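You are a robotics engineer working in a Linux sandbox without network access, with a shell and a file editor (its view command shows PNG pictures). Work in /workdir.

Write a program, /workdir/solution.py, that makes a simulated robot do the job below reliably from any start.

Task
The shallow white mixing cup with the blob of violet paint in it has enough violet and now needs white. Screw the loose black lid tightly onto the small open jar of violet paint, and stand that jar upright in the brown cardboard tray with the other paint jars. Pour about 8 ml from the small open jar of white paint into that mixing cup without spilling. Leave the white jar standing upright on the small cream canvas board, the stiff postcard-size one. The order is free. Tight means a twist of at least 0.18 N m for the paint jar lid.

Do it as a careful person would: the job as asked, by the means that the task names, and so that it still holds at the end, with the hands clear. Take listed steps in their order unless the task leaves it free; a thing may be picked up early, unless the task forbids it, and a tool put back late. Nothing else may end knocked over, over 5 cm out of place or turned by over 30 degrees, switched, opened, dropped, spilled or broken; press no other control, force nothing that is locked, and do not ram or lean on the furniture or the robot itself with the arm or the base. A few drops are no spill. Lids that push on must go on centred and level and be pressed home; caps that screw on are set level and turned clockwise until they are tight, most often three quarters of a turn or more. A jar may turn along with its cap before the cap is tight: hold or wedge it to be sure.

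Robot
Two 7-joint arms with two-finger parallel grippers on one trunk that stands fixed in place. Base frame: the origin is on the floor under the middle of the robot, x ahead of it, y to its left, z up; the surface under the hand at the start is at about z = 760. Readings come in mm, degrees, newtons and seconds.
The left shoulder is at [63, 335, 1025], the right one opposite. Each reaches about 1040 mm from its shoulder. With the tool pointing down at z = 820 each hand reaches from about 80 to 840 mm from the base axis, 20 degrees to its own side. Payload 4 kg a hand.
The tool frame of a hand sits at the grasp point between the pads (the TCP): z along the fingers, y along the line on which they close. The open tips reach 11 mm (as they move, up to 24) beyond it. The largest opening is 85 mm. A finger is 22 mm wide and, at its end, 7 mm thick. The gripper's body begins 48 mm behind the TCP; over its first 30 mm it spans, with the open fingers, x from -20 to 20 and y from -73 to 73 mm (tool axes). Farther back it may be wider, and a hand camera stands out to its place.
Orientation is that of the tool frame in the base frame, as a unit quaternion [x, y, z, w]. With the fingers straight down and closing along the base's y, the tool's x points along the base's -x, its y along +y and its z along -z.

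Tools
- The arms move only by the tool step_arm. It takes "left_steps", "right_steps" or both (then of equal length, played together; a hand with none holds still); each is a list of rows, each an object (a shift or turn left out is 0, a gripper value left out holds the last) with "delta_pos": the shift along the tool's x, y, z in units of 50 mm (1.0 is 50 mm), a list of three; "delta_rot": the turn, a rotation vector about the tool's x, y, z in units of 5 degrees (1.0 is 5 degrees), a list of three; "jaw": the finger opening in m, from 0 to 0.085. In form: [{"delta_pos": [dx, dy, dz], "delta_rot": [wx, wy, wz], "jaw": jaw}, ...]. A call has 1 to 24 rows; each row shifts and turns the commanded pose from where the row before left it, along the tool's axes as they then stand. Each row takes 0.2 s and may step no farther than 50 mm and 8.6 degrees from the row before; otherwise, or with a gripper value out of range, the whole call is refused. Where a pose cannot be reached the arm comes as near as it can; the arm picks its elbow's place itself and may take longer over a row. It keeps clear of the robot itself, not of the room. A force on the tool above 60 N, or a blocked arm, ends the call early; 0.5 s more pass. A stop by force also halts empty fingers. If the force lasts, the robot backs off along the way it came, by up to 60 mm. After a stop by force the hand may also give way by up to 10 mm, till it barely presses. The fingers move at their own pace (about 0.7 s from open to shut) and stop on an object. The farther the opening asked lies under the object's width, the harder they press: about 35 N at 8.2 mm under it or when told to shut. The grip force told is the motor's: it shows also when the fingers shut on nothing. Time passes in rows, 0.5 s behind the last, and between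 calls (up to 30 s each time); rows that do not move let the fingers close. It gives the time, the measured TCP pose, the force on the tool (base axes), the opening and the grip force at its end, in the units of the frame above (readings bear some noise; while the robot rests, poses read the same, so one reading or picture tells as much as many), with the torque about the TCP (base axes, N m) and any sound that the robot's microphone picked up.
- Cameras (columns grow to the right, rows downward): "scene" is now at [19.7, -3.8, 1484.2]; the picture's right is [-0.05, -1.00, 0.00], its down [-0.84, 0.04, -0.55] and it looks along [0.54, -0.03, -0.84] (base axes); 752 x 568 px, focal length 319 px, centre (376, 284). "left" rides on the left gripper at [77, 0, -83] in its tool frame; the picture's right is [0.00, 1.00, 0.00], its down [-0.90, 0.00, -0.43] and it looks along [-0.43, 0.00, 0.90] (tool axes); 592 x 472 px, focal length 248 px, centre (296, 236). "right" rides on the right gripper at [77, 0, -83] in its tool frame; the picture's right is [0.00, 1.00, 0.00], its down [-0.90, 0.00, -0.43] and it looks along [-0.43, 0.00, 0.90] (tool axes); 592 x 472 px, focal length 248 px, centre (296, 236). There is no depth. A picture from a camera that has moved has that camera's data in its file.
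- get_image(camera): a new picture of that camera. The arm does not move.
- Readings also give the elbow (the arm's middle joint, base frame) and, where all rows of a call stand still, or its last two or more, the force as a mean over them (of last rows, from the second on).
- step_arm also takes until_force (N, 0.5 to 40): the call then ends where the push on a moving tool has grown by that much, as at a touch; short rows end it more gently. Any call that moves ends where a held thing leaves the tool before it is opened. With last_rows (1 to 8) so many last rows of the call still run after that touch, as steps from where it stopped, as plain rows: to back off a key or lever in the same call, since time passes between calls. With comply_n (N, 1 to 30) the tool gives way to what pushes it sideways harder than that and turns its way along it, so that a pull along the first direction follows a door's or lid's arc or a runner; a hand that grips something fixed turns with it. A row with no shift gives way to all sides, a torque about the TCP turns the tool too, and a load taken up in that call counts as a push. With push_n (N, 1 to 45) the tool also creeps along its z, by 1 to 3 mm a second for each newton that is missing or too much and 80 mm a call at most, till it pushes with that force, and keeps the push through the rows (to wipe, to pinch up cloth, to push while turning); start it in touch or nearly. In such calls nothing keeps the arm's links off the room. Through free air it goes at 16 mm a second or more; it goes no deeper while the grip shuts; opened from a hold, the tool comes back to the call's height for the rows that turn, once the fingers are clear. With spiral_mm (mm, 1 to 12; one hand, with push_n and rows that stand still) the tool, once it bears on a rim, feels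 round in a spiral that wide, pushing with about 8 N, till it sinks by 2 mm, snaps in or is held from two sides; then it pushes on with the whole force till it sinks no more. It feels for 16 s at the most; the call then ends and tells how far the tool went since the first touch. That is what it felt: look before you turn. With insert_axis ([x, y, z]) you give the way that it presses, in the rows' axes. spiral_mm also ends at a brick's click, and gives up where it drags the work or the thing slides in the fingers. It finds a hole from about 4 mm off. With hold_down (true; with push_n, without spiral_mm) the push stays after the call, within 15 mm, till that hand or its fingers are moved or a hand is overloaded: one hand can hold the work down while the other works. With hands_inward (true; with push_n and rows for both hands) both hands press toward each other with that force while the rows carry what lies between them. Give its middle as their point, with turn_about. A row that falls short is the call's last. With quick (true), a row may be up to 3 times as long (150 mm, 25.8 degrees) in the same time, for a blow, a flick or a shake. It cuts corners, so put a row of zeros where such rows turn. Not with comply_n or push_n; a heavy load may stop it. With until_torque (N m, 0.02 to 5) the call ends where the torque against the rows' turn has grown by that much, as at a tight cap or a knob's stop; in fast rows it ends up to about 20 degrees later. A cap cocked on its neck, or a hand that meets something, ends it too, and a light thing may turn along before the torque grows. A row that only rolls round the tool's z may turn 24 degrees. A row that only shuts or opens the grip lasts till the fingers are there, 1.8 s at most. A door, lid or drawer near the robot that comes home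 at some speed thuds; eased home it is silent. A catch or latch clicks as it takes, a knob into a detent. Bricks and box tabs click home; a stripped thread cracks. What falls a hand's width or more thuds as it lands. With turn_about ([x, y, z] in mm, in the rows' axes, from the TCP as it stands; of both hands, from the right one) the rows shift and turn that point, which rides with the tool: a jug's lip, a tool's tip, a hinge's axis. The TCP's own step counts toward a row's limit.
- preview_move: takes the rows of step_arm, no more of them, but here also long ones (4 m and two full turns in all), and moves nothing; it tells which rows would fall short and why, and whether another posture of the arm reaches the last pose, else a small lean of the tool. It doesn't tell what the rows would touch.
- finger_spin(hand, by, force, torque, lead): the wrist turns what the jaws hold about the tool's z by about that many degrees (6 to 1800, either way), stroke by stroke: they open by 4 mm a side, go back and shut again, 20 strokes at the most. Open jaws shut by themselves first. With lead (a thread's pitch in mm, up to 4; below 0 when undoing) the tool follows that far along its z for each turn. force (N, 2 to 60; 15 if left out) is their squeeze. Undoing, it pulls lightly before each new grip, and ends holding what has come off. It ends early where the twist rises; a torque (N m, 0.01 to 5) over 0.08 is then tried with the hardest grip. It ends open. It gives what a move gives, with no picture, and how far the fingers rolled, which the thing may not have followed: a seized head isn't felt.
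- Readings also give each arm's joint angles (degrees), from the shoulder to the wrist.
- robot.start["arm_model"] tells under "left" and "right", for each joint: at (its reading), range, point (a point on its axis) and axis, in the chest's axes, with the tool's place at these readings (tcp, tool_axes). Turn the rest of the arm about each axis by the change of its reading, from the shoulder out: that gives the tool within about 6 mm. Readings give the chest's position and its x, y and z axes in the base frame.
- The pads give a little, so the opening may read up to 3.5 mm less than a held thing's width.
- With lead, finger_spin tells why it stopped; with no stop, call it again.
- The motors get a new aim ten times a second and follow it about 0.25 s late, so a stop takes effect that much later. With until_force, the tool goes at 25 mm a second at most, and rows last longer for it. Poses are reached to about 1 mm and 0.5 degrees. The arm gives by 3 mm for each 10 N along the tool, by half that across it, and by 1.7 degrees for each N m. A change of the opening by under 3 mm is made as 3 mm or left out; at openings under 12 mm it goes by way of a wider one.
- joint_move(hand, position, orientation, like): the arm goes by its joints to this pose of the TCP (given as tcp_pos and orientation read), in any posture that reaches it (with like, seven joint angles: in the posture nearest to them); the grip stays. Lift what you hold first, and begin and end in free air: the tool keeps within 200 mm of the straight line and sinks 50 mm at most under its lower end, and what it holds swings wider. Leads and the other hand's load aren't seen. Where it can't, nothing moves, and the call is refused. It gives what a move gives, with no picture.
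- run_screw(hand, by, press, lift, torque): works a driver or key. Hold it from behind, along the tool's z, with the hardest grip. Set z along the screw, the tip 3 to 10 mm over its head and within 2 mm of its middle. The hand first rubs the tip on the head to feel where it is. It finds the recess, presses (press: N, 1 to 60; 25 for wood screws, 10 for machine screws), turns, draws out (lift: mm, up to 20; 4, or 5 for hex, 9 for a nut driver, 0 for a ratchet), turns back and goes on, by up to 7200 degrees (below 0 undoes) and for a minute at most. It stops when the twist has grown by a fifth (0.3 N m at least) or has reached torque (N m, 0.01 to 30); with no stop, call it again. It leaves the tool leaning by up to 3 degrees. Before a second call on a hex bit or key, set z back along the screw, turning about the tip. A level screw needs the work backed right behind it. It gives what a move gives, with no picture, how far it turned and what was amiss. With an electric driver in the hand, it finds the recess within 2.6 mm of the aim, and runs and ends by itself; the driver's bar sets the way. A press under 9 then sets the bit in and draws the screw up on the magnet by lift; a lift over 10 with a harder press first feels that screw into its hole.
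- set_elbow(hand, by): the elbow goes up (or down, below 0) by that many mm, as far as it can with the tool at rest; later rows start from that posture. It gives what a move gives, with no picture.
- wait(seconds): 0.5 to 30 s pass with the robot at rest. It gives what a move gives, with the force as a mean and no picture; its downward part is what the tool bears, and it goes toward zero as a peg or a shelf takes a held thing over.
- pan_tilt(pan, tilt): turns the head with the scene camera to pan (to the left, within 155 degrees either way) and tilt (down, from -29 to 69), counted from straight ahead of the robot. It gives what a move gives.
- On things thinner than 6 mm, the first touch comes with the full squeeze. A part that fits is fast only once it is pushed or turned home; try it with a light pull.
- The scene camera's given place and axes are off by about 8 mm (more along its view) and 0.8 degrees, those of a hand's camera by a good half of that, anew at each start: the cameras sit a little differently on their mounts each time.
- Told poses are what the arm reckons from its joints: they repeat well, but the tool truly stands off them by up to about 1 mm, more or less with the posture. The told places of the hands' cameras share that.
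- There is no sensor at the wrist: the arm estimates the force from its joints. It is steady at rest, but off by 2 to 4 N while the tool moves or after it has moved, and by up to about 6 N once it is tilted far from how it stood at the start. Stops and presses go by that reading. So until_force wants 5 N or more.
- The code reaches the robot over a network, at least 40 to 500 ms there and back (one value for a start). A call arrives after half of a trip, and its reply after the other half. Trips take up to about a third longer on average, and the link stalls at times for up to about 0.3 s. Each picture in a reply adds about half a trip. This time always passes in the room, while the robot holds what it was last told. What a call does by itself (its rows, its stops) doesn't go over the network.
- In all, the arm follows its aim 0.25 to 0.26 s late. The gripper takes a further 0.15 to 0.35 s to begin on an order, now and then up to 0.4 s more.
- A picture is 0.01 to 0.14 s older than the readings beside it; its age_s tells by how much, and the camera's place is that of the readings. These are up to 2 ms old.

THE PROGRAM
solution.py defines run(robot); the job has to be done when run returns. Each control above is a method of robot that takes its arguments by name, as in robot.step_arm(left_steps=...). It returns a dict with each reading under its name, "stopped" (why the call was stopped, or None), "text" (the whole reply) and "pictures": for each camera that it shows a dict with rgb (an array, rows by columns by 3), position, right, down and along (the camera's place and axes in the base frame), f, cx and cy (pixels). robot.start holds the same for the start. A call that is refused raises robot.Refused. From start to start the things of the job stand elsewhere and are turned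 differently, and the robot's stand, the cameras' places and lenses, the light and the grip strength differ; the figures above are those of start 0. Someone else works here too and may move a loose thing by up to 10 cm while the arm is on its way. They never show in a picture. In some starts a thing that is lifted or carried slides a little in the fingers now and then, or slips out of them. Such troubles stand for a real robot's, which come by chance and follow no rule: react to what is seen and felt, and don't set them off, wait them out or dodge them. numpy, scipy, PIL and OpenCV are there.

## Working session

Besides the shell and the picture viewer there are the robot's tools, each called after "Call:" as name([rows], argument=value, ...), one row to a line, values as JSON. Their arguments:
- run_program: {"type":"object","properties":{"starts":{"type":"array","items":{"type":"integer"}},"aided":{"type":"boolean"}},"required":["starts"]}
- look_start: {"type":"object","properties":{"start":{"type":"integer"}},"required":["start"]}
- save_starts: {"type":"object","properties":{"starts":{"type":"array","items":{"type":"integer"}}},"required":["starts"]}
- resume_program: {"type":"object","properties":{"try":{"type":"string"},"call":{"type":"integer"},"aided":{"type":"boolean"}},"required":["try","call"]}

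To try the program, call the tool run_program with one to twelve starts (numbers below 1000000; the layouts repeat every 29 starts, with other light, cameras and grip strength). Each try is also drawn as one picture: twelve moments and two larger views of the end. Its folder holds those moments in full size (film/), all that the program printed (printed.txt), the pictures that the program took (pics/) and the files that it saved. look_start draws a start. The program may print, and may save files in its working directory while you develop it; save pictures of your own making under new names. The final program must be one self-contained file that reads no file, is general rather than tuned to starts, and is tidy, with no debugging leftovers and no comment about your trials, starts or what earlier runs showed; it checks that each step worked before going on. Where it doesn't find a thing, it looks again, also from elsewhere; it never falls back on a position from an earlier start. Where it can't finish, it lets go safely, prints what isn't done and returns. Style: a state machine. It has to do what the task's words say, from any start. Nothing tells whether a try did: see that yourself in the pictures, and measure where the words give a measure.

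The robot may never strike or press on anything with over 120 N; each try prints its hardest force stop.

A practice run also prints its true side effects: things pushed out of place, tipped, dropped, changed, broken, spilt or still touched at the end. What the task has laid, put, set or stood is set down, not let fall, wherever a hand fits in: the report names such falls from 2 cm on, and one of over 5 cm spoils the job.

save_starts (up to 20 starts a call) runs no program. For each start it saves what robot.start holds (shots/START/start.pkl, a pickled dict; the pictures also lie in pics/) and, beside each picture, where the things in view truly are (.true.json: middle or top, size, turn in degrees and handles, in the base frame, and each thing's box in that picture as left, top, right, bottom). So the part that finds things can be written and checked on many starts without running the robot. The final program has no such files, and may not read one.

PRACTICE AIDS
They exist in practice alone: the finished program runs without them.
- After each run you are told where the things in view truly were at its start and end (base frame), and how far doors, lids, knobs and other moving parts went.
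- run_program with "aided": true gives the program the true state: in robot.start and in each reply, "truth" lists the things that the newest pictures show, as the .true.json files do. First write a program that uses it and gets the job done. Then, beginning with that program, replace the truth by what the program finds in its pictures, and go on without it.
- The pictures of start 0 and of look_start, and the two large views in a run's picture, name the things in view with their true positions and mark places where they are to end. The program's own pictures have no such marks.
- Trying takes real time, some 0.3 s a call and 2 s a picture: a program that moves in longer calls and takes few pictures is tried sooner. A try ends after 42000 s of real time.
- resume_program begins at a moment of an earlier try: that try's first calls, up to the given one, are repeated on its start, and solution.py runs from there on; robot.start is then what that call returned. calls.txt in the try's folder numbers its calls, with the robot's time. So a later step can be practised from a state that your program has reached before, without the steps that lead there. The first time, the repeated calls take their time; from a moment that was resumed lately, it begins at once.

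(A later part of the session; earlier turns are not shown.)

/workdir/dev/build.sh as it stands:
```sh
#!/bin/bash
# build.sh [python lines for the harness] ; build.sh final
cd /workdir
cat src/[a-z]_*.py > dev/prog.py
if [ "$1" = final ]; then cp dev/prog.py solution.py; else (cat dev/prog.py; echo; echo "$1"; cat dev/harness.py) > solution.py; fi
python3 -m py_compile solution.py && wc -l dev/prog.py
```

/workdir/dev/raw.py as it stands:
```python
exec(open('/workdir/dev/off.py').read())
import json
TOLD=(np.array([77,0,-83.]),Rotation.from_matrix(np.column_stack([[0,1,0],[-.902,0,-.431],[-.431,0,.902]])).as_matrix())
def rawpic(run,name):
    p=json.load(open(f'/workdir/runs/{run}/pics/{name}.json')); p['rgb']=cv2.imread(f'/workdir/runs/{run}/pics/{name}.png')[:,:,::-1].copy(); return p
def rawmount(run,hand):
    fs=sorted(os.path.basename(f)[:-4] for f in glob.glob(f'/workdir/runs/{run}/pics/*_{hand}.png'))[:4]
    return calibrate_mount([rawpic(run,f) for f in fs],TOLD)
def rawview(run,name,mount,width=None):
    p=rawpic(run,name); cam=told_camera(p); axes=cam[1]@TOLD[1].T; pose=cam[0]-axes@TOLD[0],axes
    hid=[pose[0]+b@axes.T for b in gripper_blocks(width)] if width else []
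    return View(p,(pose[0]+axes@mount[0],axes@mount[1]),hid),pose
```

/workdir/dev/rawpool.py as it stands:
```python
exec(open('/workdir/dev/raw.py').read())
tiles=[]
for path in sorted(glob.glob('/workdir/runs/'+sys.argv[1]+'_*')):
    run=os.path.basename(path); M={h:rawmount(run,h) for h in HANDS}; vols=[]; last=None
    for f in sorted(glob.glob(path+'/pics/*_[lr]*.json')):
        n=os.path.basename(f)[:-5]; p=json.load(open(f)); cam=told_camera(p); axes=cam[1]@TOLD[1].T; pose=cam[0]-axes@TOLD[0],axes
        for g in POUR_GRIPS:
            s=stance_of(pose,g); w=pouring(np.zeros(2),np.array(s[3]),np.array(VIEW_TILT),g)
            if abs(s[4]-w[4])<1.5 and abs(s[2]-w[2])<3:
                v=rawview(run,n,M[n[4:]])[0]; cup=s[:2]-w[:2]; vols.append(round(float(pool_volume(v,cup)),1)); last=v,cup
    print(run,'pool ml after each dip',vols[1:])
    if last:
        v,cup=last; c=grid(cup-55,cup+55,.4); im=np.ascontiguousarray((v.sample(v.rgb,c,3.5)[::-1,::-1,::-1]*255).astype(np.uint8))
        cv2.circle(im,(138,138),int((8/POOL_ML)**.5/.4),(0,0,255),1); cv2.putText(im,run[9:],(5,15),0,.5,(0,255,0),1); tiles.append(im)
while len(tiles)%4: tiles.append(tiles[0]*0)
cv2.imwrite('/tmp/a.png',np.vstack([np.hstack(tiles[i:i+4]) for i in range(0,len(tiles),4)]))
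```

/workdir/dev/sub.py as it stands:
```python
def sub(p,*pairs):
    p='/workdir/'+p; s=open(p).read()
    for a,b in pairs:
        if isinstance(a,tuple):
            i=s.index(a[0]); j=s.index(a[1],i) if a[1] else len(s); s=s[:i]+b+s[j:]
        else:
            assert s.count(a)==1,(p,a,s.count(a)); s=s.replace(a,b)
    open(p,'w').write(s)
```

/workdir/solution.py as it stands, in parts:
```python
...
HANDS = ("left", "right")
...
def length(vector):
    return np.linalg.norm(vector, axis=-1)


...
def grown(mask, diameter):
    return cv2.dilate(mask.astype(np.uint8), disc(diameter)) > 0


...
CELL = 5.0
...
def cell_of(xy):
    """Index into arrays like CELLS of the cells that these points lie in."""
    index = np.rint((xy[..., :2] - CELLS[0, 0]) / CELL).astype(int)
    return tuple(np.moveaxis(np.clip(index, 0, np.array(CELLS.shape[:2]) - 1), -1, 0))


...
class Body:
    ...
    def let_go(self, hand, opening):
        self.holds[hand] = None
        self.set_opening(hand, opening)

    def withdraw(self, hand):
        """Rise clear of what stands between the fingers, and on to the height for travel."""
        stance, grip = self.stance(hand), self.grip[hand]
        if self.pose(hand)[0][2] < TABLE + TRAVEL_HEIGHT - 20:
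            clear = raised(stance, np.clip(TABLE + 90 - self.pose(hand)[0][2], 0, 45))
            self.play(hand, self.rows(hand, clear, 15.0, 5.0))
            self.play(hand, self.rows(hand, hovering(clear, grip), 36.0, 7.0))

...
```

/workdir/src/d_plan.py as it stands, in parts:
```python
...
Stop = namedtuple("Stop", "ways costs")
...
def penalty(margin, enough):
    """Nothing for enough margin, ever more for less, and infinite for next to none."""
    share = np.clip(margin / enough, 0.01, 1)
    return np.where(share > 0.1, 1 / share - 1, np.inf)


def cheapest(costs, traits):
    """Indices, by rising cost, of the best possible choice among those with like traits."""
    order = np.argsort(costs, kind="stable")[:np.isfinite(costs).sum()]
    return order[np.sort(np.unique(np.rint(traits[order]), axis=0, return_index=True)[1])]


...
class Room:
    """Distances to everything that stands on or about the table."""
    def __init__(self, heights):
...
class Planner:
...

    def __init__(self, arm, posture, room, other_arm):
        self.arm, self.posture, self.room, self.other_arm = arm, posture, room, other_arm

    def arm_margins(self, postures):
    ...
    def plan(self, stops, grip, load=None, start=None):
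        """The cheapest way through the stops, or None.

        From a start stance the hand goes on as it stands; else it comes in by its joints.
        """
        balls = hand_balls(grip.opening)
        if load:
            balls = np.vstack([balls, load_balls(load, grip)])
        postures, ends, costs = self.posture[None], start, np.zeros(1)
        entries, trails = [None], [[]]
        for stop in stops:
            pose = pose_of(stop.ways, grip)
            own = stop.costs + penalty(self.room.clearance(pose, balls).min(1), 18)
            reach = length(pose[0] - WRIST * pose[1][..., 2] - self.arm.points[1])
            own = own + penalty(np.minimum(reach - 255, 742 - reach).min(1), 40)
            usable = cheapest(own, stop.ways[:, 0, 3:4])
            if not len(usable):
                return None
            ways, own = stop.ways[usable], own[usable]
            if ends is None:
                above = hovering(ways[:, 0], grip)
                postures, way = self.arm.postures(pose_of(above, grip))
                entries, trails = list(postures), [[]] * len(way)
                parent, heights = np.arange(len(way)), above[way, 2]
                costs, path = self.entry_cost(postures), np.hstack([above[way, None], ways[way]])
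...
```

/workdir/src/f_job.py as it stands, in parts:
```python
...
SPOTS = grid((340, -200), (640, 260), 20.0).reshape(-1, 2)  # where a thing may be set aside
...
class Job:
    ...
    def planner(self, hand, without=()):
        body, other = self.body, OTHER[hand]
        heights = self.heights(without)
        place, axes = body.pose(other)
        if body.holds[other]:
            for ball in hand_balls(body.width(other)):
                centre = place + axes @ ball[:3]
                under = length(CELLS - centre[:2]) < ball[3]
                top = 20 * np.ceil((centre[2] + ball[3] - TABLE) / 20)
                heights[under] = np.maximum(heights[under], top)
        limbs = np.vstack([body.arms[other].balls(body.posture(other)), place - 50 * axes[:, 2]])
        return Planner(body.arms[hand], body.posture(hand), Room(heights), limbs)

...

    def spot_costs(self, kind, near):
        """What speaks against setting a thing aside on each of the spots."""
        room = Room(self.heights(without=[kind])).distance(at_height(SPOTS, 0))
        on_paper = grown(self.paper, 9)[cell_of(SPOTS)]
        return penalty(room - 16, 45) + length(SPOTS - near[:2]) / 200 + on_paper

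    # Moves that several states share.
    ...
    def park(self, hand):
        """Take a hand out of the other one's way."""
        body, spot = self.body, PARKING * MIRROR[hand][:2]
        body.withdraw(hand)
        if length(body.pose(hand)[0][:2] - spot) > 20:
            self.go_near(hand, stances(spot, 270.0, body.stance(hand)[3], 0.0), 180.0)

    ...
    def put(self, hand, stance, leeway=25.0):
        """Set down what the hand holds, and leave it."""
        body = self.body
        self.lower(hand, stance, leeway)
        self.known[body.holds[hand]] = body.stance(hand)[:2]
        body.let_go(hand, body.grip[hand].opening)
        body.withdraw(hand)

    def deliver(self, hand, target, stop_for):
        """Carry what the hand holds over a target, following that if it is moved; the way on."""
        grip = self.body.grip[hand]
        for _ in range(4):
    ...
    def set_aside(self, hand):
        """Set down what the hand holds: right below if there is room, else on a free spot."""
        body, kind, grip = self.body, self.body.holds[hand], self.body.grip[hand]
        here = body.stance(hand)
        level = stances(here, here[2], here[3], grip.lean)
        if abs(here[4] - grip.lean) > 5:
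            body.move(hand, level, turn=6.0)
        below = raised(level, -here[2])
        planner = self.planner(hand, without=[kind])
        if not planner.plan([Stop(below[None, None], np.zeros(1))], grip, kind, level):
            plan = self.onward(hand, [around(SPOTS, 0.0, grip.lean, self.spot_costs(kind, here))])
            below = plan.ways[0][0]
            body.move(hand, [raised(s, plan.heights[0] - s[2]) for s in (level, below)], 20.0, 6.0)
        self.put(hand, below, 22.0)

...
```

```bash
cd /workdir && cat > /tmp/e.py <<'EOF'
exec(open('/workdir/dev/sub.py').read())
sub('src/d_plan.py',
('''    def __init__(self, arm, posture, room, other_arm):
        self.arm, self.posture, self.room, self.other_arm = arm, posture, room, other_arm
''','''    def __init__(self, arm, posture, room, top, other_arm):
        self.arm, self.posture, self.other_arm = arm, posture, other_arm
        self.room, self.top = room, top
'''),
('''            usable = cheapest(own, stop.ways[:, 0, 3:4])
''','''            if load:
                own = own + 2.0 * ~self.top[cell_of(stop.ways[:, 0])]
            usable = cheapest(own, stop.ways[:, 0, 3:4])
'''))
sub('src/f_job.py',
('Room(heights), limbs)','Room(heights), self.top, limbs)'),
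('''    def spot_costs(self, kind, near):''','''    def off_the_edge(self, spots):
        """Infinite cost for spots that are not well on the table."""
        return np.where(grown(~self.top, 70 / CELL)[cell_of(spots)], np.inf, 0.0)

    def spot_costs(self, kind, near):'''),
('''        return penalty(room - 16, 45) + length(SPOTS - near[:2]) / 200 + on_paper
''','''        way = length(SPOTS - near[:2]) / 200
        return penalty(room - 16, 45) + way + on_paper + self.off_the_edge(SPOTS)
'''),
('''        if not planner.plan([Stop(below[None, None], np.zeros(1))], grip, kind, level):
''','''        stop = Stop(below[None, None], self.off_the_edge(below[None]))
        if not planner.plan([stop], grip, kind, level):
'''))
EOF
python3 /tmp/e.py; dev/build.sh final; awk 'length>100' solution.py; python3 -m pyflakes solution.py 2>&1 | head; sed -n 1,40p dev/fake.py
```

```text
1776 dev/prog.py
python3.13: No module named pyflakes
"""offline Job from a logged survey"""
exec(open('/workdir/dev/off.py').read())
def fake_job(run,n=1,restock=False):
    s=pickle.load(open(f'{run}/survey{n}.pkl','rb'))
    class R: start=dict(s['start'],pictures=pickle.load(open('/workdir/shots/0/start.pkl','rb'))['pictures']); Refused=Exception
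    j=Job(R); j.known=dict(s['known']); j.clutter=s['clutter']; j.paper=s['paper']; j.tray_jars=s['lids']
    if restock: j.take_stock([d['view'] for d in survey_views(run)])
    j.body.state=dict(j.body.state)
    return j
def put_arm(j,hand,q):
    q=np.array(q,float); (p,R),_,_=j.body.arms[hand].forward(np.radians(q))
    j.body.state.update({hand+'_joint angles':q,hand+'_tcp_pos':p,hand+'_orientation':Rotation.from_matrix(R).as_quat()})
def job_at(run,pic):
    """the Job as it stood at a picture"""
    import re,ast
    n=0; q={}
    for l in open(run+'/log.txt'):
        if l.startswith('STATE survey'): n+=1
        m=re.match(r'   \. [\d.]+ \w+ (\w) .* q (\[.*?\])',l)
        if m: q[m[1]]=ast.literal_eval(m[2])
        if l.startswith(f'  pic {pic} '): break
    j=fake_job(run,n); d=loadv(glob.glob(run+'/v%03d_*.pkl'%pic)[0]); j.known=dict(d['known'])
    for h in HANDS: put_arm(j,h,q[h[0]])
    h=d['hand']; j.body.grip[h]=Grip(*d['grip']); j.body.holds=d['holds']; j.hand=h
    return j,d
```

```bash
cd /workdir && python3 dev/rawpool.py 021
```

```text
021_start1012 pool ml after each dip [3.4, 5.8, 8.4, 8.5]
021_start1013 pool ml after each dip [3.5, 5.6, 7.3, 8.4]
021_start1014 pool ml after each dip [3.5, 6.4, 7.6, 8.0]
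021_start1015 pool ml after each dip [3.5, 6.6, 8.8, 9.8]
021_start1016 pool ml after each dip [3.6, 5.5, 9.7, 8.0]
021_start1017 pool ml after each dip [2.6, 4.6, 7.1, 8.7, 10.0]
021_start1018 pool ml after each dip [3.6, 5.9, 8.4, 8.2]
021_start1019 pool ml after each dip [3.8, 6.6, 7.9, 7.7]
021_start1020 pool ml after each dip [3.6, 6.0, 8.5, 7.9]
021_start1021 pool ml after each dip [3.5, 6.4, 9.7, 10.4]
021_start1022 pool ml after each dip [3.3, 5.5, 7.1, 9.0]
021_start1023 pool ml after each dip [3.3, 7.4, 8.7, 9.7]
```

View /tmp/a.png

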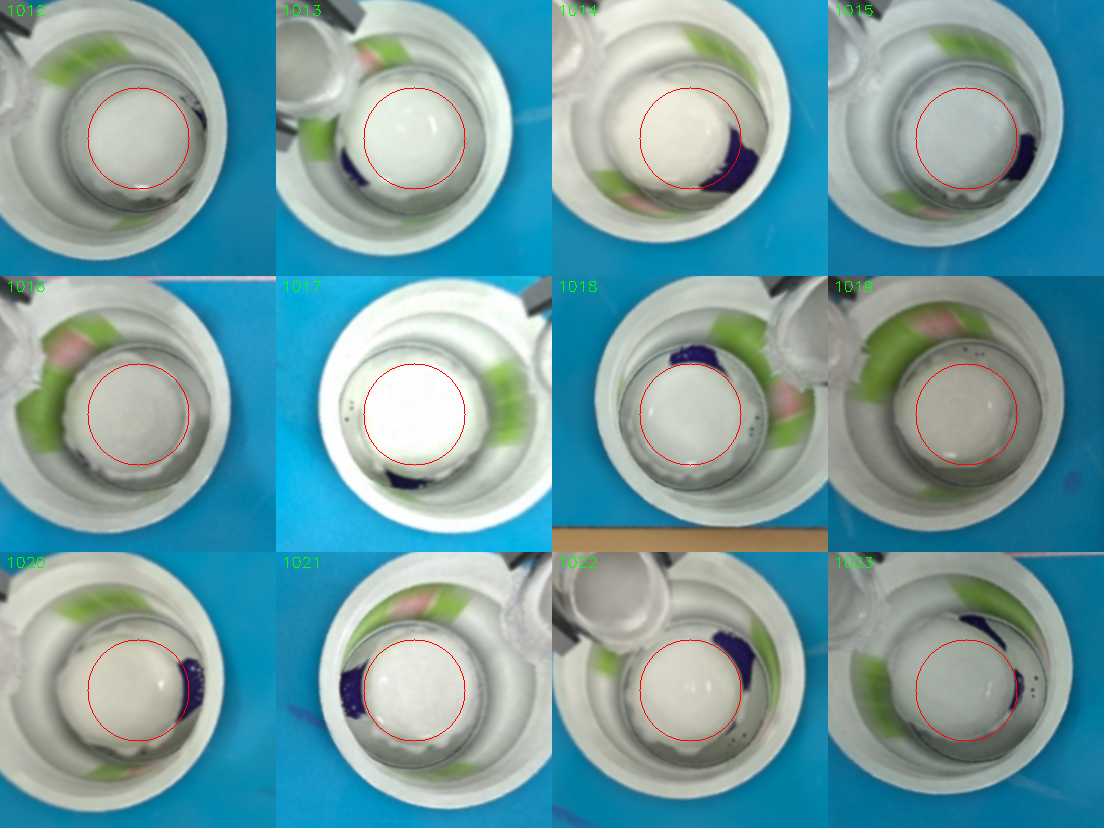

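Call:
run_program(starts=[1019])

```text
start 1019: the program ran to its end; ended at 394 s after 223 calls; force stops 0; side effects: none; picture: runs/022_start1019/film.png
truly, at the start (base frame, mm): violet paint jar middle [594.0, -3.0, 779.0], turned -78.0 degrees; paint tray top [923.0, 22.0, 761.0], turned 8.0 degrees; white paint jar middle [270.0, 160.0, 779.0], turned -116.0 degrees; mixing cup middle [373.0, 39.0, 775.0], turned -13.0 degrees; postcard-size canvas board middle [352.0, -97.0, 762.0], turned 89.0 degrees; grass painting middle [611.0, -51.0, 760.0], its own corners [[537.0, 53.0, 760.0], [540.0, -158.0, 760.0], [688.0, -155.0, 760.0], [687.0, 55.0, 760.0]], 100% lying open; spare mixing cup middle [610.0, -355.0, 775.0], turned -50.0 degrees; water jar middle [770.0, -305.0, 804.0], turned -90.0 degrees; bottle cap middle [570.0, 150.0, 766.0], turned -90.0 degrees; round paintbrush middle [622.0, -450.0, 771.0], turned 0.0 degrees; fine liner brush middle [620.0, -490.0, 770.0], turned 0.0 degrees; brush rest middle [675.0, -470.0, 770.0], turned -90.0 degrees; paint jar lid middle [650.0, 140.0, 765.0], turned -90.0 degrees; water bottle cap middle [900.0, -220.0, 867.0], turned -90.0 degrees; blank drawing sheet middle [595.0, 335.0, 760.0], its own corners [[514.0, 434.0, 760.0], [529.0, 225.0, 760.0], [676.0, 235.0, 760.0], [662.0, 445.0, 760.0]], 100% lying open; wide flat paintbrush middle [410.0, -526.0, 764.0], turned -90.0 degrees
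truly, at the end (base frame, mm): white paint jar middle [353.0, -97.0, 783.0], turned -136.0 degrees; mixing cup middle [373.0, 39.0, 775.0], turned -13.0 degrees; postcard-size canvas board middle [352.0, -97.0, 762.0], turned 89.0 degrees; wide flat paintbrush middle [410.0, -526.0, 764.0], turned -90.0 degrees; grass painting middle [611.0, -52.0, 760.0], its own corners [[538.0, 52.0, 760.0], [541.0, -159.0, 760.0], [688.0, -156.0, 760.0], [688.0, 54.0, 760.0]], 100% lying open; bottle cap middle [570.0, 150.0, 766.0], turned -90.0 degrees; sponge middle [580.0, -610.0, 776.0]; fine liner brush middle [620.0, -490.0, 770.0], turned 0.0 degrees; round paintbrush middle [622.0, -450.0, 771.0], turned 0.0 degrees; spare mixing cup middle [610.0, -355.0, 775.0], turned -50.0 degrees; spare paint drawer middle [453.0, -430.0, 656.0], slid to 0.0 (shut 0.0, open 320.0); brush rest middle [675.0, -470.0, 770.0], turned -90.0 degrees
truly, parts that move: spare paint drawer slides from 0 (shut) to 320 (open) mm: 0 at the start, 0 to 0 on the way, 0 at the end; pen drawer slides from 0 (shut) to 320 (open) mm: 0 at the start, 0 to 0 on the way, 0 at the end
The job is done.
```

View /workdir/runs/022_start1019/film.png

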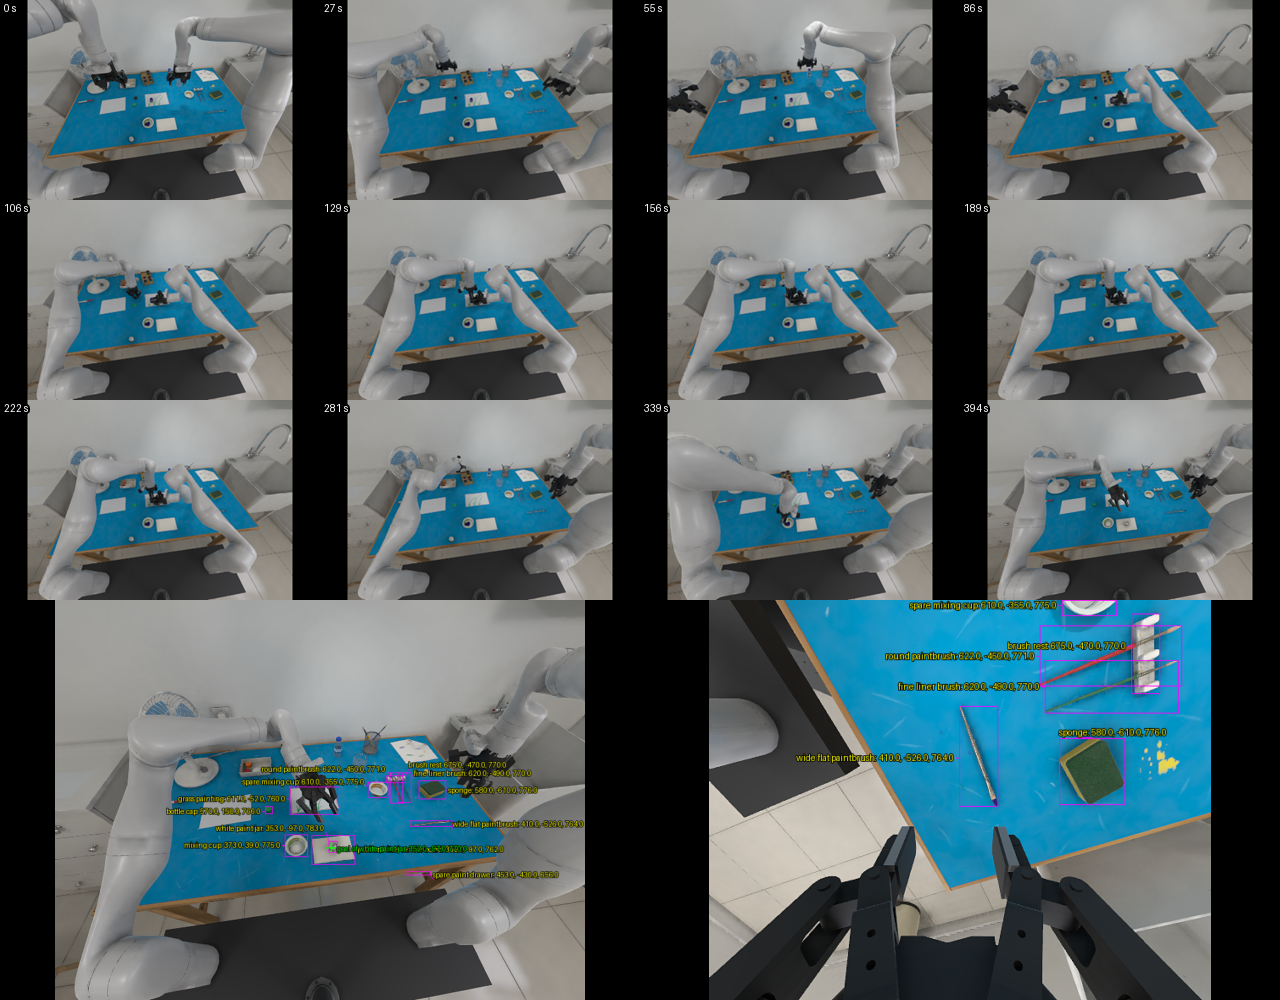

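```bash
cd /workdir && cat > /tmp/e.py <<'EOF'
exec(open('/workdir/dev/sub.py').read())
sub('src/f_job.py',
('''                body.let_go(hand, body.grip[hand].opening)
            body.withdraw(hand)

    # States: the lid''','''                body.let_go(hand, body.grip[hand].opening)
            body.withdraw(hand)
        for hand in HANDS:
            self.park(hand)

    # States: the lid'''))
EOF
python3 /tmp/e.py; dev/build.sh final; awk 'length>100' solution.py; md5sum solution.py
```

```text
1778 dev/prog.py
e8142791183afd6cabf6f2e44a9b477c  solution.py
```

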